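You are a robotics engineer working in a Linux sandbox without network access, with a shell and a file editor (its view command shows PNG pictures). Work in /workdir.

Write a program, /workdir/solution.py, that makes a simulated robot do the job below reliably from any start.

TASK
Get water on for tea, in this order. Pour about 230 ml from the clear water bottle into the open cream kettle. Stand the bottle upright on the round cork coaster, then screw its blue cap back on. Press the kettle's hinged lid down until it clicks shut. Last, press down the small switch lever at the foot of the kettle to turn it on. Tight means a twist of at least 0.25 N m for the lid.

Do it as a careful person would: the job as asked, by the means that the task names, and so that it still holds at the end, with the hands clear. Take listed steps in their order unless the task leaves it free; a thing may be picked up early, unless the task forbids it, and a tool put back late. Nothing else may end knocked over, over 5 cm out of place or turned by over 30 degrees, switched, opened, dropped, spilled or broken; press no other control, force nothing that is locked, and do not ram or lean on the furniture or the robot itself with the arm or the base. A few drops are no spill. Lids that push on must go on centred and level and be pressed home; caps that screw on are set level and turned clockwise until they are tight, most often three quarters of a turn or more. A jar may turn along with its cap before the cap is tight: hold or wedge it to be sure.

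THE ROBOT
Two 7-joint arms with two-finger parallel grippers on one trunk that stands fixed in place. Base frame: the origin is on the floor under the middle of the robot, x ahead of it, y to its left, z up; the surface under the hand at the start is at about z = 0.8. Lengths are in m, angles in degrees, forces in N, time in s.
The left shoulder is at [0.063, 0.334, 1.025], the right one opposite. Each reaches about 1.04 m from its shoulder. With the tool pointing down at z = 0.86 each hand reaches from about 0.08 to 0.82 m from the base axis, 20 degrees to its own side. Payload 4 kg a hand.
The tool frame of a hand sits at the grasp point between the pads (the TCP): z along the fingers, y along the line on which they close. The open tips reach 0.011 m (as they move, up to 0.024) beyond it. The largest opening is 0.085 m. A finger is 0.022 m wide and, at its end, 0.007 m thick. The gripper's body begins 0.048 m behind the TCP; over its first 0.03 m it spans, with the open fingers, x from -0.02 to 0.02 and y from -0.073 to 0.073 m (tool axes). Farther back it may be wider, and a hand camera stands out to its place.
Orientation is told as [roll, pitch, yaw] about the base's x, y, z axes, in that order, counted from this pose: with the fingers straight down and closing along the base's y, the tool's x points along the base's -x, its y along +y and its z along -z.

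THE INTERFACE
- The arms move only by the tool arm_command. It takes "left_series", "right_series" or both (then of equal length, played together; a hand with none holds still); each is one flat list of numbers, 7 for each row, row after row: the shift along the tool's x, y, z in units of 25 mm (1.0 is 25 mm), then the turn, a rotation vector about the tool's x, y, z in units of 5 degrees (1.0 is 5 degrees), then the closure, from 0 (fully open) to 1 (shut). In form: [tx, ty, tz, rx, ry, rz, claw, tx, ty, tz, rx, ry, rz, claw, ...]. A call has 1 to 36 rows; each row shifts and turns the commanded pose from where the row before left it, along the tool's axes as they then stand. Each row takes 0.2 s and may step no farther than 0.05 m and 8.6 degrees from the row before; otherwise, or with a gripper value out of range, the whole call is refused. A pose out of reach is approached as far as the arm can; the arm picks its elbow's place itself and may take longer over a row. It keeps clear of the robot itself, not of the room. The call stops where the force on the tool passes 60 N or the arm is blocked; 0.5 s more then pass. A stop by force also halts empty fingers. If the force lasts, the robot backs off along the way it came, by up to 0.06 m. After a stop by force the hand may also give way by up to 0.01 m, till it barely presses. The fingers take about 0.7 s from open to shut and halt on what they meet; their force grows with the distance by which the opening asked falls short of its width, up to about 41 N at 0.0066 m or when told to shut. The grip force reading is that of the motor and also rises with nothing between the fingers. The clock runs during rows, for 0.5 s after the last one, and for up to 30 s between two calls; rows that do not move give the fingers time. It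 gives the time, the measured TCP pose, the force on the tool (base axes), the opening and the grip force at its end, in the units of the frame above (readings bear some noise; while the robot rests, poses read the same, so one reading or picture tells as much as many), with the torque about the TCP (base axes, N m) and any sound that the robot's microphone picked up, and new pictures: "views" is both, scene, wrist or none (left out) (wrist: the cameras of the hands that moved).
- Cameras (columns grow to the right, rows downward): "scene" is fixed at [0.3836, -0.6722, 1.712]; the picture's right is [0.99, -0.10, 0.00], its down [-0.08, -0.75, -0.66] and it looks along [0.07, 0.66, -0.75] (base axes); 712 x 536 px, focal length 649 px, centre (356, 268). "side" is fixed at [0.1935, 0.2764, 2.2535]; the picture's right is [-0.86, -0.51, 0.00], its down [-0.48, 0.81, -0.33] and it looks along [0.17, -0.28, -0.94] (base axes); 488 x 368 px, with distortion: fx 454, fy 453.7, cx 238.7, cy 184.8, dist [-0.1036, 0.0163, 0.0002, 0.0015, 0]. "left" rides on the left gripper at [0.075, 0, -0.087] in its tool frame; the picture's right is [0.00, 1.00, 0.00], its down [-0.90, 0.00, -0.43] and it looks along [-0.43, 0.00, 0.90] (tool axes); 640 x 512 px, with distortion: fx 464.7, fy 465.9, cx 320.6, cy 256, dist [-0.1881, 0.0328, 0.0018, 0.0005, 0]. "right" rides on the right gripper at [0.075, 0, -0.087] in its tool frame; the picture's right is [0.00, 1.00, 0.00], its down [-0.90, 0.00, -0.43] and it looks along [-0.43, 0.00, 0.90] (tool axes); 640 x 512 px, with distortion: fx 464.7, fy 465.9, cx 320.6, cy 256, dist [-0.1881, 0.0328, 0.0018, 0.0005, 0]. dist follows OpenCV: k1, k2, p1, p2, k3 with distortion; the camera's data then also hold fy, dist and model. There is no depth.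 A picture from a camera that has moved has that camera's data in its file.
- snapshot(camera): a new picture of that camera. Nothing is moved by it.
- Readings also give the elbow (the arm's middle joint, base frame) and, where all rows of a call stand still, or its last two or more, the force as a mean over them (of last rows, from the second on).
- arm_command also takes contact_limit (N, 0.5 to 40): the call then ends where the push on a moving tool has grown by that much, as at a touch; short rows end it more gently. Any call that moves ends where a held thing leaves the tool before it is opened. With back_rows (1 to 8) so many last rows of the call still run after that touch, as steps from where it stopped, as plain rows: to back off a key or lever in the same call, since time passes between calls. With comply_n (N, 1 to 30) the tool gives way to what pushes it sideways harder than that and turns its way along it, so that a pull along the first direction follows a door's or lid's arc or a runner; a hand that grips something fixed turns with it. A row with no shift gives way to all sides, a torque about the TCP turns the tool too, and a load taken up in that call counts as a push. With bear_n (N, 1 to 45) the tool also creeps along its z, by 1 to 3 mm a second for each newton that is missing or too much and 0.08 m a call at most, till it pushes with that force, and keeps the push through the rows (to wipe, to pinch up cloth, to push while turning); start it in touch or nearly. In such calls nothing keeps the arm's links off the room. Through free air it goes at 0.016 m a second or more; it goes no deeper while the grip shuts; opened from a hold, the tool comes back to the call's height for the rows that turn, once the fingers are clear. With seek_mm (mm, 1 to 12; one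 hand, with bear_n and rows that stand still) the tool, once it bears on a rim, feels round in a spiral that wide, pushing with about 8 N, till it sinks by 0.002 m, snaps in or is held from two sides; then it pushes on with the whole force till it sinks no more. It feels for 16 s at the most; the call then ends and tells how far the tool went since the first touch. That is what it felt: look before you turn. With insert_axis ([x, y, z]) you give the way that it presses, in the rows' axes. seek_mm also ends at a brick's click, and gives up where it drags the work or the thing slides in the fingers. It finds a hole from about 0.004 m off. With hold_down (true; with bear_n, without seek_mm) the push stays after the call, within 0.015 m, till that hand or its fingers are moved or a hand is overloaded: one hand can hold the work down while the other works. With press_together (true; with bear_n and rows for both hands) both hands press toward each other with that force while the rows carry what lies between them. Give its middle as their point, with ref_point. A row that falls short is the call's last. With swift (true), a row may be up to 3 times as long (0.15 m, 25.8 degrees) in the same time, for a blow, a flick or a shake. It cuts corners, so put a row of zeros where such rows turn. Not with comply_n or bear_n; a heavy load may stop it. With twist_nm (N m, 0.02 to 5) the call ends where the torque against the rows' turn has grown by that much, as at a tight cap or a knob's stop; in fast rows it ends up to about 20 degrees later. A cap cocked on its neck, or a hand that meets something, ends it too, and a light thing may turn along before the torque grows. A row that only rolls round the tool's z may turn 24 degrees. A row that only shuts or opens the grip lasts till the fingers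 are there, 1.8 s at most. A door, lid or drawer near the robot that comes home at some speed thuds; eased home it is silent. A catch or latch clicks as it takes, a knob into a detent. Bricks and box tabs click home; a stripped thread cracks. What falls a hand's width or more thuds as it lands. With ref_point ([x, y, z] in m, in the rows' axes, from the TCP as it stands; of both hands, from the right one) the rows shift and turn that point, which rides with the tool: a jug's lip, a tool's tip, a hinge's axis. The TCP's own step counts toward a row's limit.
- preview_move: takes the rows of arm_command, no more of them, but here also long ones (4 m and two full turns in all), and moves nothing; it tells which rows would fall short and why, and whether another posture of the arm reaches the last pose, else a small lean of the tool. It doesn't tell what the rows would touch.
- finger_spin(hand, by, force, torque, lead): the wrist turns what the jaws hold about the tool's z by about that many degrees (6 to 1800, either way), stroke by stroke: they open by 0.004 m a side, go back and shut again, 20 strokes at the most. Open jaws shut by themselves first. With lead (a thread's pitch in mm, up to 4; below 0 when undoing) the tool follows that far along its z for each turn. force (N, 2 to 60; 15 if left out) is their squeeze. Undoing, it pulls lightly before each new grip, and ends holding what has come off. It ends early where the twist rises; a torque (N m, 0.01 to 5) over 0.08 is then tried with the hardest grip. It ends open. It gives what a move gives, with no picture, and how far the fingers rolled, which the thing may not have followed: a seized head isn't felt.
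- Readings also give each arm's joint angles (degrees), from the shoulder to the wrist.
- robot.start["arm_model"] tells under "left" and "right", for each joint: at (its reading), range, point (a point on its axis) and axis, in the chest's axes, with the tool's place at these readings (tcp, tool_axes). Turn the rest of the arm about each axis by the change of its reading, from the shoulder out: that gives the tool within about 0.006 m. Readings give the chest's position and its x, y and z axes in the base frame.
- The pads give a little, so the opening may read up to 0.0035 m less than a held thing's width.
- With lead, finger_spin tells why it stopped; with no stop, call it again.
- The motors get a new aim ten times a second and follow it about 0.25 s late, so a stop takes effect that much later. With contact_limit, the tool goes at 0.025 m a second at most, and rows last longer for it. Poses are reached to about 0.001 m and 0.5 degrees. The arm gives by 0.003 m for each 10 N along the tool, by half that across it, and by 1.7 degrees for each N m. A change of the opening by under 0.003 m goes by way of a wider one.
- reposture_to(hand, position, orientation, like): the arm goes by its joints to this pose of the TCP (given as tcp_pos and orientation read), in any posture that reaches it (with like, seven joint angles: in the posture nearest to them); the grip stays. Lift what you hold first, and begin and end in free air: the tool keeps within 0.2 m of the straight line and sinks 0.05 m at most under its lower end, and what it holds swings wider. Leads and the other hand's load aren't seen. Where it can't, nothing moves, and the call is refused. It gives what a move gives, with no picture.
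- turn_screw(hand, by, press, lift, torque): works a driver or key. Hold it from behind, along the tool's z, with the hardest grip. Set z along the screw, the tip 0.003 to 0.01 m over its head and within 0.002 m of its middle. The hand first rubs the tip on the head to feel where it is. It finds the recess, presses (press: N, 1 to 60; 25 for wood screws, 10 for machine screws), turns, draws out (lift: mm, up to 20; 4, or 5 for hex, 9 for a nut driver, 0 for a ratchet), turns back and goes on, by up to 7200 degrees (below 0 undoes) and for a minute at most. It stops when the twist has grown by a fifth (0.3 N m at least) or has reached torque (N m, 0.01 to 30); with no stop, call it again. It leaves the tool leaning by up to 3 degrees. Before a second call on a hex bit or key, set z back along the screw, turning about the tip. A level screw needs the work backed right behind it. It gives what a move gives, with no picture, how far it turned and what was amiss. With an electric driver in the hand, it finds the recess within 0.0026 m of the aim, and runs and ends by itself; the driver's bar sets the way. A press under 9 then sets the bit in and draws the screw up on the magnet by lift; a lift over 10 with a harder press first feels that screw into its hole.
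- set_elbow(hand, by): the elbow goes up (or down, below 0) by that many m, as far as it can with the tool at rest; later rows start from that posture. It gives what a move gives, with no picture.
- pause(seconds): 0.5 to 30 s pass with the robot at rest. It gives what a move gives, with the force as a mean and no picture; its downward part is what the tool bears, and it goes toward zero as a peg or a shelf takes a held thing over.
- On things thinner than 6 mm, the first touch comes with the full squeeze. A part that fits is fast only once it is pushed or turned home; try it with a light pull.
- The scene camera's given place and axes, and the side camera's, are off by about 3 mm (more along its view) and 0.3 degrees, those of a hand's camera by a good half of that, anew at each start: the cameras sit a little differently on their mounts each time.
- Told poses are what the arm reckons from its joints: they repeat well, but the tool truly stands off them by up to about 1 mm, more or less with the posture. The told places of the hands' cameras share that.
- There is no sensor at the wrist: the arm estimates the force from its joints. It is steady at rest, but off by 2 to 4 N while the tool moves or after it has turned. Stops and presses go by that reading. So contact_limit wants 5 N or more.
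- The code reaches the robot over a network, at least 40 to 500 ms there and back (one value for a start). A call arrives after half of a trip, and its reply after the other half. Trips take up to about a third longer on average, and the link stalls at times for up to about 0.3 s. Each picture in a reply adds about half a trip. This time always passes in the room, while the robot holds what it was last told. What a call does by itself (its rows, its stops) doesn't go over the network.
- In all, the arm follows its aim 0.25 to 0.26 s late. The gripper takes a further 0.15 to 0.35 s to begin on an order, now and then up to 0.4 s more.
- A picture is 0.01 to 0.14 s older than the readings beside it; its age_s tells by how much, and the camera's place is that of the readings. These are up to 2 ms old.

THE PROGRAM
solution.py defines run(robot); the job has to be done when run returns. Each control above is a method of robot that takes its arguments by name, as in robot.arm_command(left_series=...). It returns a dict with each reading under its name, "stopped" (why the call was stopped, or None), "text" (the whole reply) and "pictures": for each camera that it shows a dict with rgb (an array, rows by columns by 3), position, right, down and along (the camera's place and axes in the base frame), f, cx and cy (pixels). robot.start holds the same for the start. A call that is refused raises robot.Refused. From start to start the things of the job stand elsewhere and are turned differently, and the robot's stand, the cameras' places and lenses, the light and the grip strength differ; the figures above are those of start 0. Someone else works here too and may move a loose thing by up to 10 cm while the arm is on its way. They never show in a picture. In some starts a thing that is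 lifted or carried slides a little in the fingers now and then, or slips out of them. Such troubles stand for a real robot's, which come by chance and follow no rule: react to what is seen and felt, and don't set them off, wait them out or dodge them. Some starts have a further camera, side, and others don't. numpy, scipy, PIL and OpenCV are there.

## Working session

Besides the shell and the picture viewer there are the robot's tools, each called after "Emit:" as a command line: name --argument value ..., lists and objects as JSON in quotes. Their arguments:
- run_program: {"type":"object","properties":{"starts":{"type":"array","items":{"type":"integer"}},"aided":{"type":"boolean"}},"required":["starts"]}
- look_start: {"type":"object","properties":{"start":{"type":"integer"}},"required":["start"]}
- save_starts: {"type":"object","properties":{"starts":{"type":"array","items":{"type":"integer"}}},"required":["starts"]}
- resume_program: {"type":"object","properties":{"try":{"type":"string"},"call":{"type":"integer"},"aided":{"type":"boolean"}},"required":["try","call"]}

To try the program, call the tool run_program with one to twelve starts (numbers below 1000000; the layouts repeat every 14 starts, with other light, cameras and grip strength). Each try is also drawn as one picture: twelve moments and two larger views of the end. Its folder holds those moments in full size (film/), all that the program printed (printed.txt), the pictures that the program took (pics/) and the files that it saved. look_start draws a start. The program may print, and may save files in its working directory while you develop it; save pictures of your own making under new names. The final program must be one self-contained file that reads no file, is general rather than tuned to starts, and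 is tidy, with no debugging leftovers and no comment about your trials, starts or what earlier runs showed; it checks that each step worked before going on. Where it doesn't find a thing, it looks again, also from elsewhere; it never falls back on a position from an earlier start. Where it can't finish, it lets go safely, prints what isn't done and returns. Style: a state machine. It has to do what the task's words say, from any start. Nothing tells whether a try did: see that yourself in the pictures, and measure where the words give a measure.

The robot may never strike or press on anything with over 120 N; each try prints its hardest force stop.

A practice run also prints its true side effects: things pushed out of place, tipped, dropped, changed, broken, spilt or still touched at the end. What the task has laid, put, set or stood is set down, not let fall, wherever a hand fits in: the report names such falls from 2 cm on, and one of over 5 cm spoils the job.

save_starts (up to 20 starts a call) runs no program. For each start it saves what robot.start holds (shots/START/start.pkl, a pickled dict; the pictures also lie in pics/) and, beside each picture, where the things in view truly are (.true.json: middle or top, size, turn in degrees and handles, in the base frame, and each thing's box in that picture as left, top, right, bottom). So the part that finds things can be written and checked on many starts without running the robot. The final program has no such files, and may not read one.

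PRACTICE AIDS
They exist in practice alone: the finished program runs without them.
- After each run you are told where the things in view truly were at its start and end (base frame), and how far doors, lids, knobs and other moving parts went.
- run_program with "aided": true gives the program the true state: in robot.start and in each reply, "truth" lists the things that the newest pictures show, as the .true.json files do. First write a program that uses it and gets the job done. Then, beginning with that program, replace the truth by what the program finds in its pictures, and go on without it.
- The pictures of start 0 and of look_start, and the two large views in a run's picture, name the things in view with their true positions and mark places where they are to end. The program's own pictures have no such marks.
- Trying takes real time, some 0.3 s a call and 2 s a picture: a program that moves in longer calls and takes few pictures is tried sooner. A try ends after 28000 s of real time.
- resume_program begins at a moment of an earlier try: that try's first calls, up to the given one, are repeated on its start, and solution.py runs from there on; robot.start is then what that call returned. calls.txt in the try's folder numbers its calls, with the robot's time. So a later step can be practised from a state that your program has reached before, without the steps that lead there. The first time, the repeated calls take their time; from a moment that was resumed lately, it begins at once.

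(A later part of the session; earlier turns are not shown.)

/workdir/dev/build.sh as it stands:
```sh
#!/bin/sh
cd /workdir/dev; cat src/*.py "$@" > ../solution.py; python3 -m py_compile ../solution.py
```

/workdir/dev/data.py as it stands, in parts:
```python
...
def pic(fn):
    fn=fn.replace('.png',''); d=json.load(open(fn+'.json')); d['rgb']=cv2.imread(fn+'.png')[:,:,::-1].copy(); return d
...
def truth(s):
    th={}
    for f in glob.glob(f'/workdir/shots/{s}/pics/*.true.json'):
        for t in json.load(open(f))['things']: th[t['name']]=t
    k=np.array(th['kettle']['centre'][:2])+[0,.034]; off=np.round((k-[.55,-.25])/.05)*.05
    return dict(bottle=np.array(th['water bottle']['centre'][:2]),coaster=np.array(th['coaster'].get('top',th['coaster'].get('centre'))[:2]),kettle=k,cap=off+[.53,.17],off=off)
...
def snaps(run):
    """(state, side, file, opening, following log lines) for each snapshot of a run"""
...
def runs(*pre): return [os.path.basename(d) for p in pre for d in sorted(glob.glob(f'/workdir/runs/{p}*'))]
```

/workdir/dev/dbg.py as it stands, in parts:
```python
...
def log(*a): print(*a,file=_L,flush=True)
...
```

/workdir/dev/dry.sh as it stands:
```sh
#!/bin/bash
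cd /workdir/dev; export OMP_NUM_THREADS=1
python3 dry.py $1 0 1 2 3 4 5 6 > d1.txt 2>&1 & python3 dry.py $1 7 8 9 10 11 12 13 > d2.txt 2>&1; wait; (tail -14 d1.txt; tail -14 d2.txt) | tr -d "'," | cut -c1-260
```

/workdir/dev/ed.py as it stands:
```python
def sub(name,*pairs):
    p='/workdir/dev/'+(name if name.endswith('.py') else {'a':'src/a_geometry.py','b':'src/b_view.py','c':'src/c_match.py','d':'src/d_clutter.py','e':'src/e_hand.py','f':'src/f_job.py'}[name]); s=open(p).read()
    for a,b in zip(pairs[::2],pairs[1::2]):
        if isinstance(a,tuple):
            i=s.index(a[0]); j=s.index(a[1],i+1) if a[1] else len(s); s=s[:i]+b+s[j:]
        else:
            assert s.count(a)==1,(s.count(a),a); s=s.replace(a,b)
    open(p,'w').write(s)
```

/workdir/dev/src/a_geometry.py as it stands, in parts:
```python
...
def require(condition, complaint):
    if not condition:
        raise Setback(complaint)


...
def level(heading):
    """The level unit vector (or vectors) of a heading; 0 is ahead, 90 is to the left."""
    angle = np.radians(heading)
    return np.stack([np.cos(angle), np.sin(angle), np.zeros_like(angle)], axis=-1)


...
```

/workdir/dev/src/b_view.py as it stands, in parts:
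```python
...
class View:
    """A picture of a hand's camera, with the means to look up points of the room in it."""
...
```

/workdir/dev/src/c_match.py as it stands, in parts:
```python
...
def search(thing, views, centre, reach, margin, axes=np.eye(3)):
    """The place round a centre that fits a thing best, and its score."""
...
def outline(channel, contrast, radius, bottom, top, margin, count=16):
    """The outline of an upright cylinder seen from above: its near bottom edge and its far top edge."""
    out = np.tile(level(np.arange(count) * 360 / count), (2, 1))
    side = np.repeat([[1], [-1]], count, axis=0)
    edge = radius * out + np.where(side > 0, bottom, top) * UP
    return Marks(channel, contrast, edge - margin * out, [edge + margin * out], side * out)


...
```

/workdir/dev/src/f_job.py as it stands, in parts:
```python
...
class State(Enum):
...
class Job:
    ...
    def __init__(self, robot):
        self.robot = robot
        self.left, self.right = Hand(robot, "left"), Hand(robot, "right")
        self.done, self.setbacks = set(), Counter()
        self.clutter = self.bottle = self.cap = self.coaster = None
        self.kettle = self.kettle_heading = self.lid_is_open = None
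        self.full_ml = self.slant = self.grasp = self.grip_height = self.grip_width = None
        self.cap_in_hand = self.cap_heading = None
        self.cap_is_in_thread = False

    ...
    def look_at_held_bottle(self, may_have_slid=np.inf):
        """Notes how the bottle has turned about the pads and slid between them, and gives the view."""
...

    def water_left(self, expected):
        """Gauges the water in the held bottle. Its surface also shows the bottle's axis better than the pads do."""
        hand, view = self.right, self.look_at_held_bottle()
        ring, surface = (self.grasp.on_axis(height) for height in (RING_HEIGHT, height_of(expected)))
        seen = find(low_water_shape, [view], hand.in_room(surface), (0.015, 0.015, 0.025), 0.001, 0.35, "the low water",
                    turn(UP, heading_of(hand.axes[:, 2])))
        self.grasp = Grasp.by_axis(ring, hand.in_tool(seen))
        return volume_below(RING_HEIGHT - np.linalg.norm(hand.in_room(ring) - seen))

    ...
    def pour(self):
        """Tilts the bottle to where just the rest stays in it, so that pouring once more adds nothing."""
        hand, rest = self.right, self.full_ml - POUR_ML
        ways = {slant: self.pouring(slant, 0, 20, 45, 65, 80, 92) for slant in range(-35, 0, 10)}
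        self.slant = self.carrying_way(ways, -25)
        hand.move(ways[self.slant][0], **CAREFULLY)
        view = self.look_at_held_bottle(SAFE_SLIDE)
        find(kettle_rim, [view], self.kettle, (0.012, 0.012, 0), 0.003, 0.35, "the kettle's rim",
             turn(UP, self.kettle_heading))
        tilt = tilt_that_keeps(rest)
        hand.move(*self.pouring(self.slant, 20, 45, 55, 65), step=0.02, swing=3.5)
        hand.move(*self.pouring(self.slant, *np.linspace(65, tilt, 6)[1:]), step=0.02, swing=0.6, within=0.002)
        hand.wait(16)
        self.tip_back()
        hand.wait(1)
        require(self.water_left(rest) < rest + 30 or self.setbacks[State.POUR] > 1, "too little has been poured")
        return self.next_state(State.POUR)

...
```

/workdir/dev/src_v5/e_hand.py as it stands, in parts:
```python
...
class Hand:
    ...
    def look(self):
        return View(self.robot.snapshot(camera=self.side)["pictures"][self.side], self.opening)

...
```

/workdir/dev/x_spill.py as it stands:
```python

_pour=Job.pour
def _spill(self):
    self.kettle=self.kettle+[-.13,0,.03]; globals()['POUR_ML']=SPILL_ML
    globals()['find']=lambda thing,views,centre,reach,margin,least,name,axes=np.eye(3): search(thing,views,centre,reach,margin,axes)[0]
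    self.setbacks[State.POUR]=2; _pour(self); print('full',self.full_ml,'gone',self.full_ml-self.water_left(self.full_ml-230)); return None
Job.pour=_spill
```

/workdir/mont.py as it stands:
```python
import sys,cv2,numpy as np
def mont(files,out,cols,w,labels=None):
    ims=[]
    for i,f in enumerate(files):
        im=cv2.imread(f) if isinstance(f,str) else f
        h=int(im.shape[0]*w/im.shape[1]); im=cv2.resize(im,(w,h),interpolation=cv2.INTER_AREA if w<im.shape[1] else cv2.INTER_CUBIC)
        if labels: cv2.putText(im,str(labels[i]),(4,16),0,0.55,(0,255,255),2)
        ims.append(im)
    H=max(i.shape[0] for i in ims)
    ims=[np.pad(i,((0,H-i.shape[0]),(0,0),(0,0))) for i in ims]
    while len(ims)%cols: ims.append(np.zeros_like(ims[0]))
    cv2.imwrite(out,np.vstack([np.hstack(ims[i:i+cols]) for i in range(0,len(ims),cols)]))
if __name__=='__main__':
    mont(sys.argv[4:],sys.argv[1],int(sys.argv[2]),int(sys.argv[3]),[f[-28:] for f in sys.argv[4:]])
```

```bash
cd /workdir; grep -E "wait tilt|water_left" runs/037_start141/log.txt; for s in 142 143 140 137; do echo "## $s"; sed -n '/== stand_bottle/,/== screw_cap/p' runs/033_start$s/log.txt | grep -E "==|coaster_shape|ring_shape|carrying_way" | cut -c1-110; done
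```

```text
    wait tilt 89.24
    wait tilt 0.29
    water_left ('178 ml, gone 224', 'dip 36.1 h 115.9 short 6.5')
    water_left ('181 ml, gone 222', 'dip 35.9 h 115.6 short 6.2')
## 142
== stand_bottle after call 53 cpu 37 full 403.37478069500014
    search coaster_shape [0.4105 0.2868 0.8   ] fit 0.97 d [ 4.5 -4.2  0. ]
    carrying_way (50, 1.0)
    search coaster_shape [0.4105 0.2868 0.8   ] fit 0.97 d [0. 0. 0.]
    search coaster_shape [0.4105 0.2872 0.8   ] fit 0.96 d [0.  0.4 0. ]
    search ring_shape [0.4124 0.2816 1.007 ] fit 0.74 d [ 1.9 -5.6  0. ]
    search coaster_shape [0.4105 0.2872 0.8   ] fit 0.64 d [0. 0. 0.]
== take_cap after call 70 cpu 38 full 403.37478069500014
== set_cap after call 83 cpu 39 full 403.37478069500014
    search ring_shape [0.4136 0.2866 1.007 ] fit 0.96 d [1.2 5.  0. ]
    search ring_shape [0.4137 0.2865 1.007 ] fit 0.97 d [ 0.1 -0.1  0. ]
    search ring_shape [0.4137 0.2866 1.007 ] fit 0.96 d [0.  0.1 0. ]
    search ring_shape [0.4174 0.2856 1.007 ] fit 0.84 d [ 3.7 -1.   0. ]
    search ring_shape [0.4144 0.286  1.007 ] fit 0.84 d [ 0.7 -0.6  0. ]
== screw_cap after call 102 cpu 39 full 403.37478069500014
## 143
== stand_bottle after call 182 cpu 104 full 403.0392609360401
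    search coaster_shape [0.5298 0.2587 0.8   ] fit 0.99 d [ 3.8 -8.3  0. ]
    carrying_way (50, 1.0)
    search coaster_shape [0.5293 0.2584 0.8   ] fit 0.99 d [-0.4 -0.3  0. ]
    search coaster_shape [0.5298 0.2584 0.8   ] fit 0.96 d [0.4 0.  0. ]
    search ring_shape [0.5353 0.2517 1.007 ] fit 0.78 d [ 5.6 -6.8  0. ]
    search coaster_shape [0.5294 0.2592 0.8   ] fit 0.67 d [-0.3  0.7  0. ]
== take_cap after call 199 cpu 105 full 403.0392609360401
== set_cap after call 212 cpu 105 full 403.0392609360401
    search ring_shape [0.5299 0.2594 1.007 ] fit 0.95 d [-5.4  7.8  0. ]
    search ring_shape [0.5299 0.2595 1.007 ] fit 0.95 d [0. 0. 0.]
    search ring_shape [0.5299 0.2595 1.007 ] fit 0.93 d [0. 0. 0.]
    search ring_shape [0.5293 0.2617 1.007 ] fit 0.85 d [-0.6  2.2  0. ]
    search ring_shape [0.5295 0.2608 1.007 ] fit 0.86 d [-0.4  1.3  0. ]
== screw_cap after call 232 cpu 106 full 403.0392609360401
## 140
== stand_bottle after call 53 cpu 39 full 401.6806120472718
    search coaster_shape [0.4315 0.2562 0.8   ] fit 0.92 d [ 1.5 -4.8  0. ]
    carrying_way (50, 1.0)
    search coaster_shape [0.4315 0.2557 0.8   ] fit 0.93 d [ 0.  -0.4  0. ]
    search coaster_shape [0.4315 0.2557 0.8   ] fit 0.85 d [0. 0. 0.]
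    search ring_shape [0.4345 0.2551 1.007 ] fit 0.78 d [ 3.  -0.7  0. ]
    search coaster_shape [0.4319 0.2561 0.8   ] fit 0.62 d [0.4 0.3 0. ]
== take_cap after call 70 cpu 39 full 401.6806120472718
== set_cap after call 84 cpu 40 full 401.6806120472718
    search ring_shape [0.4321 0.2586 1.007 ] fit 0.91 d [-2.4  3.5  0. ]
    search ring_shape [0.4321 0.2586 1.007 ] fit 0.95 d [0. 0. 0.]
    search ring_shape [0.4321 0.2587 1.007 ] fit 0.92 d [0. 0. 0.]
    search ring_shape [0.4309 0.2609 1.007 ] fit 0.87 d [-1.2  2.2  0. ]
    search ring_shape [0.4319 0.2592 1.007 ] fit 0.86 d [-0.2  0.6  0. ]
== screw_cap after call 107 cpu 41 full 401.6806120472718
## 137
== stand_bottle after call 54 cpu 38 full 402.0269969163473
    search coaster_shape [0.4468 0.2805 0.8   ] fit 0.99 d [ 4.8 -4.5  0. ]
    carrying_way (50, 1.0)
    search coaster_shape [0.4468 0.2805 0.8   ] fit 0.99 d [0. 0. 0.]
    search coaster_shape [0.4468 0.2805 0.8   ] fit 0.92 d [0. 0. 0.]
    search ring_shape [0.4495 0.2786 1.007 ] fit 0.72 d [ 2.7 -1.9  0. ]
    search coaster_shape [0.4472 0.2805 0.8   ] fit 0.68 d [0.4 0.  0. ]
== take_cap after call 71 cpu 39 full 402.0269969163473
== set_cap after call 84 cpu 40 full 402.0269969163473
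    search ring_shape [0.4473 0.2829 1.007 ] fit 0.84 d [-2.3  4.3  0. ]
    search ring_shape [0.4473 0.2828 1.007 ] fit 0.83 d [ 0.  -0.1  0. ]
    search ring_shape [0.4473 0.2828 1.007 ] fit 0.84 d [ 0. -0.  0.]
    search ring_shape [0.4461 0.2847 1.007 ] fit 0.84 d [-1.1  1.9  0. ]
    search ring_shape [0.447 0.284 1.007] fit 0.82 d [-0.3  1.3  0. ]
== screw_cap after call 105 cpu 41 full 402.0269969163473
```

```bash
cd /workdir/dev; cat > t63.py <<'E'
from data import *
rows=[]
for run in runs('025','031','033'):
    s=int(run.split('start')[1]); T=truth(s%14)['coaster']
    if not os.path.exists(f'/workdir/runs/{run}/log.txt'): continue
    S=[x for x in snaps(run) if x['state']=='stand_bottle' and x['side']=='left' and 'coaster_shape' in x['after']]
    if not S: continue
    v=View(pic(S[0]['file']),.085); e=[]
    for sh in (coaster_shape, lambda m:[outline('cork',.5,.05,.006,.006,m,24)], lambda m:[outline('cork',.5,.05,.003,.006,m,24)]):
        p,fit=search(sh,[v],np.array([*T,.8]),(.018,.018,0),.006); d=(p[:2]-T)*1000
        e+=[d@level(-50)[:2],d@level(40)[:2],fit*100]
    rows.append(e)
R=np.array(rows); print(len(R)); print(R.mean(0).round(1)); print(R.std(0).round(1)); print(R[:,0].round(1))
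E
python3 t63.py
```

```text
30
[ 1.9  1.1 97.7 -0.2  1.1 97.8  0.8  1.1 98. ]
[2.  1.4 1.6 1.9 1.4 1.4 2.  1.5 1.4]
[ 0.6  0.   0.2  0.7  1.1  3.1  4.5 -1.5  0.9  2.1 -0.3  0.7  3.9  1.1  3.6  0.9  1.9  0.5  2.4  4.5  2.   0.4  4.4  2.1  6.   6.5 -0.2 -0.8  1.9  2.9]
```

```bash
cd /workdir/dev; python3 - <<'E'
from ed import sub
sub('f','''    def water_left(self, expected):
        """Gauges the water in the held bottle. Its surface also shows the bottle's axis better than the pads do."""
        hand, view = self.right, self.look_at_held_bottle()
''','''    def water_left(self, view, expected):
        """Gauges the water in the held bottle. Its surface also shows the bottle's axis better than the pads do."""
        hand = self.right
''',
'''        require(self.water_left(rest) < rest + 30 or self.setbacks[State.POUR] > 1, "too little has been poured")
''','''        self.pours += 1
        view = self.look_at_held_bottle()
        if self.pours < 3:
            require(self.water_left(view, rest) < rest + 30, "too little has been poured")
        else:
            print("The amount poured is known only by the bottle's tilt.")
''',
'''        self.done, self.setbacks = set(), Counter()
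''','''        self.done, self.setbacks, self.pours = set(), Counter(), 0
''')
sub('x_spill.py','self.setbacks[State.POUR]=2; _pour(self)','self.pours=2; _pour(self)','self.water_left(self.full_ml-230)','self.water_left(self.right.look(),self.full_ml-230)')
E
grep -n "water_left" *.py | cut -c1-160; sed -n '/def water_left/,/def take_bottle/p' src/f_job.py; sed -n '/^def low_water_shape/,/^def find(/p' src/c_match.py; awk 'length>120' src/*.py
```

```text
dbg.py:49:_wrap(Job,'water_left',lambda a,r:('%.0f ml, gone %.0f'%(r,a[0].full_ml-r),_g(a[0].grasp)))
x_spill.py:6:    self.pours=2; _pour(self); print('full',self.full_ml,'gone',self.full_ml-self.water_left(self.right.look(),self.full_ml-230)); return None
    def water_left(self, view, expected):
        """Gauges the water in the held bottle. Its surface also shows the bottle's axis better than the pads do."""
        hand = self.right
        ring, surface = (self.grasp.on_axis(height) for height in (RING_HEIGHT, height_of(expected)))
        seen = find(low_water_shape, [view], hand.in_room(surface), (0.015, 0.015, 0.025), 0.001, 0.35, "the low water",
                    turn(UP, heading_of(hand.axes[:, 2])))
        self.grasp = Grasp.by_axis(ring, hand.in_tool(seen))
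        return volume_below(RING_HEIGHT - np.linalg.norm(hand.in_room(ring) - seen))

    def take_bottle(self):
def low_water_shape(margin):
    """The surface as the holding hand sees it: its near edge is behind the bottle's shoulder, the rest a dark line."""
    out = level(np.arange(-120, 121, 4))
    return [Marks("cool", 0.065, (0.0297 - margin) * out, [(0.0297 + margin) * out]),
            Marks("light", 0.05, (0.03 - margin) * out, [0.03 * out])]


def find(thing, views, centre, reach, margin, least, name, axes=np.eye(3)):
```

```bash
cd /workdir/dev; python3 - <<'E'
from ed import sub
sub('c','''"""The surface as the holding hand sees it: its near edge is behind the bottle's shoulder, the rest a dark line."""''','''"""The far edge of the water's surface, a dark line; the bottle's shoulder hides its near edge from the hand."""''')
E
awk 'length>120' src/*.py; ./dry.sh - 2>&1 | tail -8 | cut -c1-200; ./build.sh; cp ../solution.py clean_038.py; rm -rf src_v6; cp -r src src_v6; grep -c "" ../solution.py; grep -n "log(\|open(\|truth" ../solution.py
```

```text
6  [15 -110 50 -40] [take_br] {} 4
7  [-25 -120 50 -40] [take_br] {} 4
8  [15 -120 50 -40] [take_br stand_l] {} 5
9  [-5 -190 50 -40] [take_br take_cl set_car] {} 5
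10  [15 -110 50 -40] [take_br set_car] {} 4
11  [10 -110 50 -40] [take_br] {} 5
12  [15 -120 50 -40] [take_br set_car] {} 4
13  [-5 -110 50 -40] [take_br set_car] {} 4
1312
250:        return np.log(cv2.GaussianBlur(self.rgb, (0, 0), 0.7) + 8)
```

Emit:
run_program --starts '[148,149,150,151,152,153,154,155,156,157,158,159]'

```text
start 148: the program ran to its end; ended at 357 s after 142 calls; force stops 0; side effects: none; picture: runs/038_start148/film.png
truly, at the start (base frame, m): water bottle middle [0.705, 0.111, 0.906], turned 23.0 degrees; kettle middle [0.6, -0.234, 0.914], turned -90.0 degrees; coaster top [0.449, 0.269, 0.806], turned -64.0 degrees; kettle lid middle [0.6, -0.255, 1.072], turned to 82.0 degrees (shut 0.0, open 82.0); kettle switch middle [0.503, -0.258, 0.838], turned to 0.0 degrees (shut 0.0, open 14.0); tumbler middle [0.48, 0.15, 0.846], turned -90.0 degrees; spray bottle trigger middle [0.67, 0.317, 1.025], turned to -0.0 degrees (shut 0.0, open 20.0); mug middle [0.49, 0.01, 0.847], turned -120.0 degrees; teaspoon middle [0.435, -0.1, 0.807], turned -85.0 degrees; lid middle [0.63, 0.01, 0.907], turned -90.0 degrees; coaster middle [0.449, 0.269, 0.803], turned -64.0 degrees
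truly, at the end (base frame, m): water bottle middle [0.45, 0.27, 0.912], turned 23.0 degrees; kettle middle [0.6, -0.234, 0.914], turned -90.0 degrees; coaster top [0.449, 0.269, 0.806], turned -64.0 degrees; kettle lid middle [0.601, -0.206, 1.015], turned to -0.0 degrees (shut 0.0, open 82.0); kettle switch middle [0.504, -0.257, 0.828], turned to 14.0 degrees (shut 0.0, open 14.0); lid middle [0.45, 0.27, 1.016], turned -151.0 degrees; dish cloth middle [0.571, 0.589, 0.801], its own corners [[0.41, 0.742, 0.801], [0.418, 0.439, 0.802], [0.722, 0.442, 0.801], [0.714, 0.744, 0.803]], 100% lying open
truly, parts that move: kettle lid turns from 0 (shut) to 82 (open) degrees: 82 at the start, -0 to 82 on the way, -0 at the end; kettle switch turns from 0 (shut) to 14 (open) degrees: 0 at the start, 0 to 14 on the way, 14 at the end; spray bottle trigger turns from 0 (shut) to 20 (open) degrees: -0 at the start, -0 to -0 on the way, -0 at the end; top sideboard drawer slides from 0 (shut) to 308 (open) mm: 0 at the start, 0 to 0 on the way, 0 at the end; right sideboard door turns from 0 (shut) to 108 (open) degrees: 0 at the start, 0 to 0 on the way, 0 at the end

start 149: the program ran to its end; ended at 385 s after 144 calls; force stops 0; side effects: none; picture: runs/038_start149/film.png
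truly, at the start (base frame, m): water bottle middle [0.793, 0.023, 0.906], turned 173.0 degrees; kettle middle [0.65, -0.284, 0.914], turned -90.0 degrees; coaster top [0.529, 0.286, 0.806], turned 64.0 degrees; kettle lid middle [0.65, -0.305, 1.072], turned to 82.0 degrees (shut 0.0, open 82.0); kettle switch middle [0.553, -0.308, 0.838], turned to 0.0 degrees (shut 0.0, open 14.0); tumbler middle [0.53, 0.1, 0.846], turned -90.0 degrees; spray bottle trigger middle [0.72, 0.267, 1.025], turned to -0.0 degrees (shut 0.0, open 20.0); mug middle [0.54, -0.04, 0.847], turned -120.0 degrees
truly, at the end (base frame, m): water bottle middle [0.528, 0.285, 0.912], turned -145.0 degrees; kettle middle [0.65, -0.284, 0.914], turned -90.0 degrees; coaster top [0.529, 0.287, 0.806], turned 64.0 degrees; kettle lid middle [0.651, -0.256, 1.015], turned to -0.0 degrees (shut 0.0, open 82.0); kettle switch middle [0.554, -0.307, 0.828], turned to 14.0 degrees (shut 0.0, open 14.0); lid middle [0.528, 0.285, 1.016], turned -156.0 degrees; bookend middle [0.72, 0.616, 1.56], turned -90.0 degrees
truly, parts that move: kettle lid turns from 0 (shut) to 82 (open) degrees: 82 at the start, -0 to 82 on the way, -0 at the end; kettle switch turns from 0 (shut) to 14 (open) degrees: 0 at the start, 0 to 14 on the way, 14 at the end; spray bottle trigger turns from 0 (shut) to 20 (open) degrees: -0 at the start, -0 to -0 on the way, -0 at the end; top sideboard drawer slides from 0 (shut) to 308 (open) mm: 0 at the start, 0 to 0 on the way, 0 at the end; right sideboard door turns from 0 (shut) to 108 (open) degrees: 0 at the start, 0 to 0 on the way, 0 at the end

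start 150: the program ran to its end; ended at 382 s after 142 calls; force stops 0; side effects: none; picture: runs/038_start150/film.png
truly, at the start (base frame, m): water bottle middle [0.812, 0.177, 0.906], turned 130.0 degrees; kettle middle [0.65, -0.234, 0.914], turned -90.0 degrees; coaster top [0.598, 0.355, 0.806], turned -138.0 degrees; kettle lid middle [0.65, -0.255, 1.072], turned to 82.0 degrees (shut 0.0, open 82.0); kettle switch middle [0.553, -0.258, 0.838], turned to 0.0 degrees (shut 0.0, open 14.0); teaspoon middle [0.485, -0.1, 0.807], turned -85.0 degrees
truly, at the end (base frame, m): water bottle middle [0.592, 0.352, 0.912], turned 156.0 degrees; kettle middle [0.65, -0.234, 0.914], turned -90.0 degrees; coaster top [0.599, 0.355, 0.806], turned -138.0 degrees; kettle lid middle [0.651, -0.206, 1.015], turned to -0.0 degrees (shut 0.0, open 82.0); kettle switch middle [0.554, -0.257, 0.828], turned to 14.0 degrees (shut 0.0, open 14.0); lid middle [0.592, 0.352, 1.016], turned -7.0 degrees; spray bottle trigger middle [0.72, 0.317, 1.025], turned to -0.0 degrees (shut 0.0, open 20.0)
truly, parts that move: kettle lid turns from 0 (shut) to 82 (open) degrees: 82 at the start, -0 to 82 on the way, -0 at the end; kettle switch turns from 0 (shut) to 14 (open) degrees: 0 at the start, 0 to 14 on the way, 14 at the end; spray bottle trigger turns from 0 (shut) to 20 (open) degrees: -0 at the start, -0 to -0 on the way, -0 at the end; top sideboard drawer slides from 0 (shut) to 308 (open) mm: 0 at the start, 0 to 0 on the way, 0 at the end; right sideboard door turns from 0 (shut) to 108 (open) degrees: 0 at the start, 0 to 0 on the way, 0 at the end

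start 151: the program ran to its end; ended at 365 s after 143 calls; force stops 0; side effects: none; picture: runs/038_start151/film.png
truly, at the start (base frame, m): water bottle middle [0.696, -0.037, 0.906], turned 100.0 degrees; kettle middle [0.55, -0.284, 0.914], turned -90.0 degrees; coaster top [0.444, 0.284, 0.806], turned 66.0 degrees; kettle lid middle [0.55, -0.305, 1.072], turned to 82.0 degrees (shut 0.0, open 82.0); kettle switch middle [0.453, -0.308, 0.838], turned to 0.0 degrees (shut 0.0, open 14.0); lid middle [0.58, -0.04, 0.907], turned -90.0 degrees; mug middle [0.44, -0.04, 0.847], turned -120.0 degrees; tumbler middle [0.43, 0.1, 0.846], turned -90.0 degrees; teaspoon middle [0.385, -0.15, 0.807], turned -85.0 degrees; tea tin middle [0.58, -0.04, 0.856], turned -90.0 degrees; spray bottle middle [0.62, 0.23, 0.935], turned -90.0 degrees
truly, at the end (base frame, m): water bottle middle [0.444, 0.285, 0.912], turned 110.0 degrees; kettle middle [0.55, -0.284, 0.914], turned -90.0 degrees; coaster top [0.444, 0.284, 0.806], turned 66.0 degrees; kettle lid middle [0.551, -0.256, 1.015], turned to -0.0 degrees (shut 0.0, open 82.0); kettle switch middle [0.454, -0.307, 0.828], turned to 14.0 degrees (shut 0.0, open 14.0); lid middle [0.444, 0.285, 1.016], turned -159.0 degrees; dish cloth middle [0.521, 0.539, 0.801], its own corners [[0.36, 0.692, 0.801], [0.368, 0.389, 0.802], [0.672, 0.392, 0.801], [0.664, 0.694, 0.803]], 100% lying open; kettle base middle [0.55, -0.252, 0.811], turned -90.0 degrees; hymnal middle [0.613, 0.338, 1.57], turned -90.0 degrees; daily readings book middle [0.618, 0.363, 1.582], turned -90.0 degrees
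truly, parts that move: kettle lid turns from 0 (shut) to 82 (open) degrees: 82 at the start, -0 to 82 on the way, -0 at the end; kettle switch turns from 0 (shut) to 14 (open) degrees: 0 at the start, 0 to 14 on the way, 14 at the end; spray bottle trigger turns from 0 (shut) to 20 (open) degrees: -0 at the start, -0 to -0 on the way, -0 at the end; top sideboard drawer slides from 0 (shut) to 308 (open) mm: 0 at the start, 0 to 0 on the way, 0 at the end; right sideboard door turns from 0 (shut) to 108 (open) degrees: 0 at the start, 0 to 0 on the way, 0 at the end

start 152: the program ran to its end; ended at 353 s after 140 calls; force stops 0; side effects: none; picture: runs/038_start152/film.png
truly, at the start (base frame, m): water bottle middle [0.61, 0.206, 0.906], turned 136.0 degrees; kettle middle [0.55, -0.184, 0.914], turned -90.0 degrees; coaster top [0.43, 0.398, 0.806], turned 17.0 degrees; kettle lid middle [0.551, -0.205, 1.072], turned to 82.0 degrees (shut 0.0, open 82.0); kettle switch middle [0.453, -0.208, 0.838], turned to 0.0 degrees (shut 0.0, open 14.0); spray bottle trigger middle [0.62, 0.367, 1.025], turned to -0.0 degrees (shut 0.0, open 20.0); tumbler middle [0.43, 0.2, 0.846], turned -90.0 degrees; lid middle [0.58, 0.06, 0.907], turned -90.0 degrees; mug middle [0.44, 0.06, 0.847], turned -120.0 degrees
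truly, at the end (base frame, m): water bottle middle [0.43, 0.399, 0.912], turned 171.0 degrees; kettle middle [0.55, -0.184, 0.914], turned -90.0 degrees; coaster top [0.43, 0.398, 0.806], turned 17.0 degrees; kettle lid middle [0.551, -0.156, 1.015], turned to -0.0 degrees (shut 0.0, open 82.0); kettle switch middle [0.454, -0.207, 0.828], turned to 14.0 degrees (shut 0.0, open 14.0); lid middle [0.431, 0.399, 1.016], turned -151.0 degrees; hymnal middle [0.613, 0.438, 1.57], turned -90.0 degrees; bookend middle [0.62, 0.378, 1.56], turned -90.0 degrees; daily readings book middle [0.618, 0.463, 1.582], turned -90.0 degrees; spray bottle middle [0.62, 0.33, 0.935], turned -90.0 degrees; coaster middle [0.43, 0.398, 0.803], turned 17.0 degrees; dish cloth middle [0.521, 0.639, 0.801], its own corners [[0.36, 0.792, 0.801], [0.368, 0.489, 0.802], [0.672, 0.492, 0.801], [0.664, 0.794, 0.803]], 100% lying open
truly, parts that move: kettle lid turns from 0 (shut) to 82 (open) degrees: 82 at the start, -0 to 82 on the way, -0 at the end; kettle switch turns from 0 (shut) to 14 (open) degrees: 0 at the start, 0 to 14 on the way, 14 at the end; spray bottle trigger turns from 0 (shut) to 20 (open) degrees: -0 at the start, -0 to -0 on the way, -0 at the end; top sideboard drawer slides from 0 (shut) to 308 (open) mm: 0 at the start, 0 to 0 on the way, 0 at the end

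start 153: the program ran to its end; ended at 352 s after 145 calls; force stops 0; side effects: none; picture: runs/038_start153/film.png
truly, at the start (base frame, m): water bottle middle [0.745, 0.015, 0.906], turned -173.0 degrees; kettle middle [0.6, -0.284, 0.914], turned -90.0 degrees; coaster top [0.499, 0.287, 0.806], turned 32.0 degrees; kettle lid middle [0.6, -0.305, 1.072], turned to 82.0 degrees (shut 0.0, open 82.0); kettle switch middle [0.503, -0.308, 0.838], turned to 0.0 degrees (shut 0.0, open 14.0); spray bottle trigger middle [0.67, 0.267, 1.025], turned to -0.0 degrees (shut 0.0, open 20.0); tumbler middle [0.48, 0.1, 0.846], turned -90.0 degrees; mug middle [0.49, -0.04, 0.847], turned -120.0 degrees; lid middle [0.63, -0.04, 0.907], turned -90.0 degrees
truly, at the end (base frame, m): water bottle middle [0.504, 0.287, 0.912], turned -116.0 degrees; kettle middle [0.6, -0.284, 0.914], turned -90.0 degrees; coaster top [0.498, 0.288, 0.806], turned 32.0 degrees; kettle lid middle [0.601, -0.256, 1.015], turned to -0.0 degrees (shut 0.0, open 82.0); kettle switch middle [0.504, -0.307, 0.828], turned to 14.0 degrees (shut 0.0, open 14.0); lid middle [0.504, 0.288, 1.016], turned -151.0 degrees; bookend middle [0.67, 0.616, 1.56], turned -90.0 degrees; spray bottle trigger middle [0.67, 0.267, 1.025], turned to -0.0 degrees (shut 0.0, open 20.0); dish cloth middle [0.571, 0.539, 0.801], its own corners [[0.41, 0.692, 0.801], [0.418, 0.389, 0.802], [0.722, 0.392, 0.801], [0.714, 0.694, 0.803]], 100% lying open
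truly, parts that move: kettle lid turns from 0 (shut) to 82 (open) degrees: 82 at the start, -0 to 82 on the way, -0 at the end; kettle switch turns from 0 (shut) to 14 (open) degrees: 0 at the start, 0 to 14 on the way, 14 at the end; spray bottle trigger turns from 0 (shut) to 20 (open) degrees: -0 at the start, -0 to -0 on the way, -0 at the end; top sideboard drawer slides from 0 (shut) to 308 (open) mm: 0 at the start, 0 to 0 on the way, 0 at the end

start 154: the program ran to its end; ended at 336 s after 141 calls; force stops 0; side effects: none; picture: runs/038_start154/film.png
truly, at the start (base frame, m): water bottle middle [0.716, -0.034, 0.906], turned 76.0 degrees; kettle middle [0.55, -0.283, 0.914], turned -90.0 degrees; coaster top [0.428, 0.259, 0.806], turned 89.0 degrees; kettle lid middle [0.551, -0.305, 1.072], turned to 82.0 degrees (shut 0.0, open 82.0); kettle switch middle [0.453, -0.307, 0.838], turned to 0.0 degrees (shut 0.0, open 14.0); spray bottle trigger middle [0.62, 0.267, 1.025], turned to -0.0 degrees (shut 0.0, open 20.0); lid middle [0.58, -0.04, 0.907], turned -90.0 degrees; tumbler middle [0.43, 0.1, 0.846], turned -90.0 degrees; mug middle [0.44, -0.04, 0.847], turned -120.0 degrees; teaspoon middle [0.385, -0.15, 0.807], turned -85.0 degrees; spray bottle middle [0.62, 0.23, 0.935], turned -90.0 degrees; tea tin middle [0.58, -0.04, 0.856], turned -90.0 degrees
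truly, at the end (base frame, m): water bottle middle [0.435, 0.263, 0.912], turned 125.0 degrees; kettle middle [0.55, -0.283, 0.914], turned -90.0 degrees; coaster top [0.427, 0.26, 0.806], turned 88.0 degrees; kettle lid middle [0.551, -0.255, 1.015], turned to -0.0 degrees (shut 0.0, open 82.0); kettle switch middle [0.454, -0.307, 0.828], turned to 14.0 degrees (shut 0.0, open 14.0); lid middle [0.435, 0.263, 1.016], turned -80.0 degrees; spray bottle trigger middle [0.62, 0.267, 1.025], turned to -0.0 degrees (shut 0.0, open 20.0); dish cloth middle [0.521, 0.539, 0.801], its own corners [[0.36, 0.692, 0.801], [0.368, 0.389, 0.802], [0.672, 0.392, 0.801], [0.664, 0.694, 0.803]], 100% lying open; first commentary volume middle [0.633, 0.473, 1.602], turned -90.0 degrees; kettle base middle [0.55, -0.252, 0.811], turned -90.0 degrees; hymnal middle [0.613, 0.338, 1.57], turned -90.0 degrees; daily readings book middle [0.618, 0.364, 1.582], turned -90.0 degrees
truly, parts that move: kettle lid turns from 0 (shut) to 82 (open) degrees: 82 at the start, -0 to 82 on the way, -0 at the end; kettle switch turns from 0 (shut) to 14 (open) degrees: 0 at the start, 0 to 14 on the way, 14 at the end; spray bottle trigger turns from 0 (shut) to 20 (open) degrees: -0 at the start, -0 to -0 on the way, -0 at the end; top sideboard drawer slides from 0 (shut) to 308 (open) mm: 0 at the start, 0 to 0 on the way, 0 at the end

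start 155: the program ran to its end; ended at 355 s after 141 calls; force stops 0; side effects: none; picture: runs/038_start155/film.png
truly, at the start (base frame, m): water bottle middle [0.773, 0.127, 0.906], turned -108.0 degrees; kettle middle [0.65, -0.234, 0.914], turned -90.0 degrees; coaster top [0.476, 0.31, 0.806], turned -93.0 degrees; kettle lid middle [0.65, -0.255, 1.072], turned to 82.0 degrees (shut 0.0, open 82.0); kettle switch middle [0.553, -0.258, 0.838], turned to 0.0 degrees (shut 0.0, open 14.0); tumbler middle [0.53, 0.15, 0.846], turned -90.0 degrees; teaspoon middle [0.485, -0.1, 0.807], turned -85.0 degrees; mug middle [0.54, 0.01, 0.847], turned -120.0 degrees
truly, at the end (base frame, m): water bottle middle [0.472, 0.308, 0.912], turned -83.0 degrees; kettle middle [0.65, -0.234, 0.914], turned -90.0 degrees; coaster top [0.475, 0.31, 0.806], turned -93.0 degrees; kettle lid middle [0.651, -0.206, 1.015], turned to -0.0 degrees (shut 0.0, open 82.0); kettle switch middle [0.554, -0.257, 0.828], turned to 14.0 degrees (shut 0.0, open 14.0); lid middle [0.472, 0.308, 1.016], turned -165.0 degrees; spray bottle trigger middle [0.72, 0.317, 1.025], turned to -0.0 degrees (shut 0.0, open 20.0)
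truly, parts that move: kettle lid turns from 0 (shut) to 82 (open) degrees: 82 at the start, -0 to 82 on the way, -0 at the end; kettle switch turns from 0 (shut) to 14 (open) degrees: 0 at the start, 0 to 14 on the way, 14 at the end; spray bottle trigger turns from 0 (shut) to 20 (open) degrees: -0 at the start, -0 to -0 on the way, -0 at the end; top sideboard drawer slides from 0 (shut) to 308 (open) mm: 0 at the start, 0 to 0 on the way, 0 at the end; right sideboard door turns from 0 (shut) to 108 (open) degrees: 0 at the start, 0 to 0 on the way, 0 at the end

start 156: the program ran to its end; ended at 341 s after 140 calls; force stops 0; side effects: none; picture: runs/038_start156/film.png
truly, at the start (base frame, m): water bottle middle [0.669, 0.131, 0.906], turned 5.0 degrees; kettle middle [0.55, -0.234, 0.914], turned -90.0 degrees; coaster top [0.408, 0.293, 0.806], turned -109.0 degrees; kettle lid middle [0.55, -0.255, 1.072], turned to 82.0 degrees (shut 0.0, open 82.0); kettle switch middle [0.453, -0.258, 0.838], turned to 0.0 degrees (shut 0.0, open 14.0)
truly, at the end (base frame, m): water bottle middle [0.407, 0.291, 0.912], turned 36.0 degrees; kettle middle [0.55, -0.234, 0.914], turned -90.0 degrees; coaster top [0.407, 0.294, 0.806], turned -109.0 degrees; kettle lid middle [0.551, -0.206, 1.015], turned to -0.0 degrees (shut 0.0, open 82.0); kettle switch middle [0.454, -0.257, 0.828], turned to 14.0 degrees (shut 0.0, open 14.0); lid middle [0.407, 0.29, 1.016], turned -154.0 degrees; hymnal middle [0.613, 0.388, 1.57], turned -90.0 degrees; daily readings book middle [0.618, 0.413, 1.582], turned -90.0 degrees; bookend middle [0.62, 0.328, 1.56], turned -90.0 degrees; dish cloth middle [0.521, 0.589, 0.801], its own corners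 [[0.36, 0.742, 0.801], [0.368, 0.439, 0.802], [0.672, 0.442, 0.801], [0.664, 0.744, 0.803]], 100% lying open; word studies book middle [0.628, 0.446, 1.595], turned -90.0 degrees; second commentary volume middle [0.633, 0.486, 1.602], turned -90.0 degrees
truly, parts that move: kettle lid turns from 0 (shut) to 82 (open) degrees: 82 at the start, -0 to 82 on the way, -0 at the end; kettle switch turns from 0 (shut) to 14 (open) degrees: 0 at the start, 0 to 14 on the way, 14 at the end; spray bottle trigger turns from 0 (shut) to 20 (open) degrees: -0 at the start, -0 to -0 on the way, -0 at the end; top sideboard drawer slides from 0 (shut) to 308 (open) mm: 0 at the start, 0 to 0 on the way, 0 at the end

start 157: the program ran to its end; ended at 441 s after 186 calls; force stops 0; side effects: none; picture: runs/038_start157/film.png
truly, at the start (base frame, m): water bottle middle [0.701, 0.12, 0.906], turned 88.0 degrees; kettle middle [0.65, -0.284, 0.914], turned -90.0 degrees; coaster top [0.525, 0.263, 0.806], turned -25.0 degrees; kettle lid middle [0.65, -0.305, 1.072], turned to 82.0 degrees (shut 0.0, open 82.0); kettle switch middle [0.553, -0.308, 0.838], turned to 0.0 degrees (shut 0.0, open 14.0)
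truly, at the end (base frame, m): water bottle middle [0.528, 0.261, 0.912], turned 96.0 degrees; kettle middle [0.65, -0.284, 0.914], turned -90.0 degrees; coaster top [0.525, 0.264, 0.806], turned -25.0 degrees; kettle lid middle [0.651, -0.256, 1.015], turned to -0.0 degrees (shut 0.0, open 82.0); kettle switch middle [0.554, -0.307, 0.829], turned to 14.0 degrees (shut 0.0, open 14.0); lid middle [0.528, 0.261, 1.016], turned -151.0 degrees
truly, parts that move: kettle lid turns from 0 (shut) to 82 (open) degrees: 82 at the start, -0 to 82 on the way, -0 at the end; kettle switch turns from 0 (shut) to 14 (open) degrees: 0 at the start, 0 to 14 on the way, 14 at the end; spray bottle trigger turns from 0 (shut) to 20 (open) degrees: -0 at the start, -0 to -0 on the way, -0 at the end; top sideboard drawer slides from 0 (shut) to 308 (open) mm: 0 at the start, 0 to 0 on the way, 0 at the end; right sideboard door turns from 0 (shut) to 108 (open) degrees: 0 at the start, 0 to 0 on the way, 0 at the end
take_bottle: the bottle has slid down in the fingers

start 158: the program ran to its end; ended at 398 s after 148 calls; force stops 0; side effects: none; picture: runs/038_start158/film.png
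truly, at the start (base frame, m): water bottle middle [0.702, 0.113, 0.906], turned -32.0 degrees; kettle middle [0.6, -0.234, 0.914], turned -90.0 degrees; coaster top [0.447, 0.356, 0.806], turned -84.0 degrees; kettle lid middle [0.6, -0.255, 1.072], turned to 82.0 degrees (shut 0.0, open 82.0); kettle switch middle [0.503, -0.258, 0.838], turned to 0.0 degrees (shut 0.0, open 14.0); teaspoon middle [0.435, -0.1, 0.807], turned -85.0 degrees; mug middle [0.49, 0.01, 0.847], turned -120.0 degrees
truly, at the end (base frame, m): water bottle middle [0.453, 0.359, 0.912], turned 35.0 degrees; kettle middle [0.6, -0.234, 0.914], turned -90.0 degrees; coaster top [0.447, 0.355, 0.806], turned -84.0 degrees; kettle lid middle [0.601, -0.206, 1.015], turned to -0.0 degrees (shut 0.0, open 82.0); kettle switch middle [0.504, -0.257, 0.828], turned to 14.0 degrees (shut 0.0, open 14.0); lid middle [0.453, 0.359, 1.016], turned -154.0 degrees; dish cloth middle [0.571, 0.589, 0.801], its own corners [[0.41, 0.742, 0.801], [0.418, 0.439, 0.802], [0.722, 0.442, 0.801], [0.714, 0.744, 0.803]], 100% lying open
truly, parts that move: kettle lid turns from 0 (shut) to 82 (open) degrees: 82 at the start, -0 to 82 on the way, -0 at the end; kettle switch turns from 0 (shut) to 14 (open) degrees: 0 at the start, 0 to 14 on the way, 14 at the end; spray bottle trigger turns from 0 (shut) to 20 (open) degrees: -0 at the start, -0 to -0 on the way, -0 at the end; top sideboard drawer slides from 0 (shut) to 308 (open) mm: 0 at the start, 0 to 0 on the way, 0 at the end; right sideboard door turns from 0 (shut) to 108 (open) degrees: 0 at the start, 0 to 0 on the way, 0 at the end

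start 159: the program ran to its end; ended at 404 s after 142 calls; force stops 0; side effects: none; picture: runs/038_start159/film.png
truly, at the start (base frame, m): water bottle middle [0.802, 0.168, 0.906], turned -47.0 degrees; kettle middle [0.65, -0.184, 0.914], turned -90.0 degrees; coaster top [0.583, 0.396, 0.806], turned 22.0 degrees; kettle lid middle [0.651, -0.205, 1.072], turned to 82.0 degrees (shut 0.0, open 82.0); kettle switch middle [0.553, -0.208, 0.838], turned to 0.0 degrees (shut 0.0, open 14.0); tumbler middle [0.53, 0.2, 0.846], turned -90.0 degrees; teaspoon middle [0.485, -0.05, 0.807], turned -85.0 degrees; mug middle [0.54, 0.06, 0.847], turned -120.0 degrees
truly, at the end (base frame, m): water bottle middle [0.581, 0.391, 0.912], turned 4.0 degrees; kettle middle [0.65, -0.184, 0.914], turned -90.0 degrees; coaster top [0.583, 0.396, 0.806], turned 22.0 degrees; kettle lid middle [0.651, -0.156, 1.015], turned to -0.0 degrees (shut 0.0, open 82.0); kettle switch middle [0.554, -0.207, 0.828], turned to 14.0 degrees (shut 0.0, open 14.0); lid middle [0.581, 0.391, 1.016], turned -158.0 degrees
truly, parts that move: kettle lid turns from 0 (shut) to 82 (open) degrees: 82 at the start, -0 to 82 on the way, -0 at the end; kettle switch turns from 0 (shut) to 14 (open) degrees: 0 at the start, 0 to 14 on the way, 14 at the end; spray bottle trigger turns from 0 (shut) to 20 (open) degrees: -0 at the start, -0 to -0 on the way, -0 at the end; top sideboard drawer slides from 0 (shut) to 308 (open) mm: 0 at the start, 0 to 0 on the way, 0 at the end; right sideboard door turns from 0 (shut) to 108 (open) degrees: 0 at the start, 0 to 0 on the way, 0 at the end
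```

```bash
cd /workdir; cmp solution.py dev/clean_038.py && echo same; sed -n '36,56p' runs/038_start158/calls.txt | cut -c1-170; grep -h finger_spin runs/038_start15[0-2]/calls.txt | cut -c1-260; for s in $(seq 148 159); do echo -n "$s:$(grep -c finger_spin runs/038_start$s/calls.txt) "; done
```

```text
same
36 105.9 s arm_command
37 106.2 s snapshot
38 110.2 s arm_command
39 110.5 s snapshot
40 114.3 s arm_command
41 114.6 s snapshot
42 120.1 s arm_command
43 128.2 s arm_command
44 130.9 s arm_command
45 133.8 s pause
46 136.7 s pause
47 139.5 s pause
48 142.4 s pause
49 145.3 s pause
50 147.7 s pause
51 153.8 s arm_command
52 155.7 s pause
53 156.0 s snapshot
54 163.4 s reposture_to
55 163.7 s snapshot
56 172.2 s arm_command
103 274.9 s finger_spin
104 303.6 s finger_spin
105 287.5 s finger_spin
102 278.7 s finger_spin
148:1 149:1 150:2 151:1 152:1 153:1 154:1 155:1 156:1 157:1 158:1 159:1 
```

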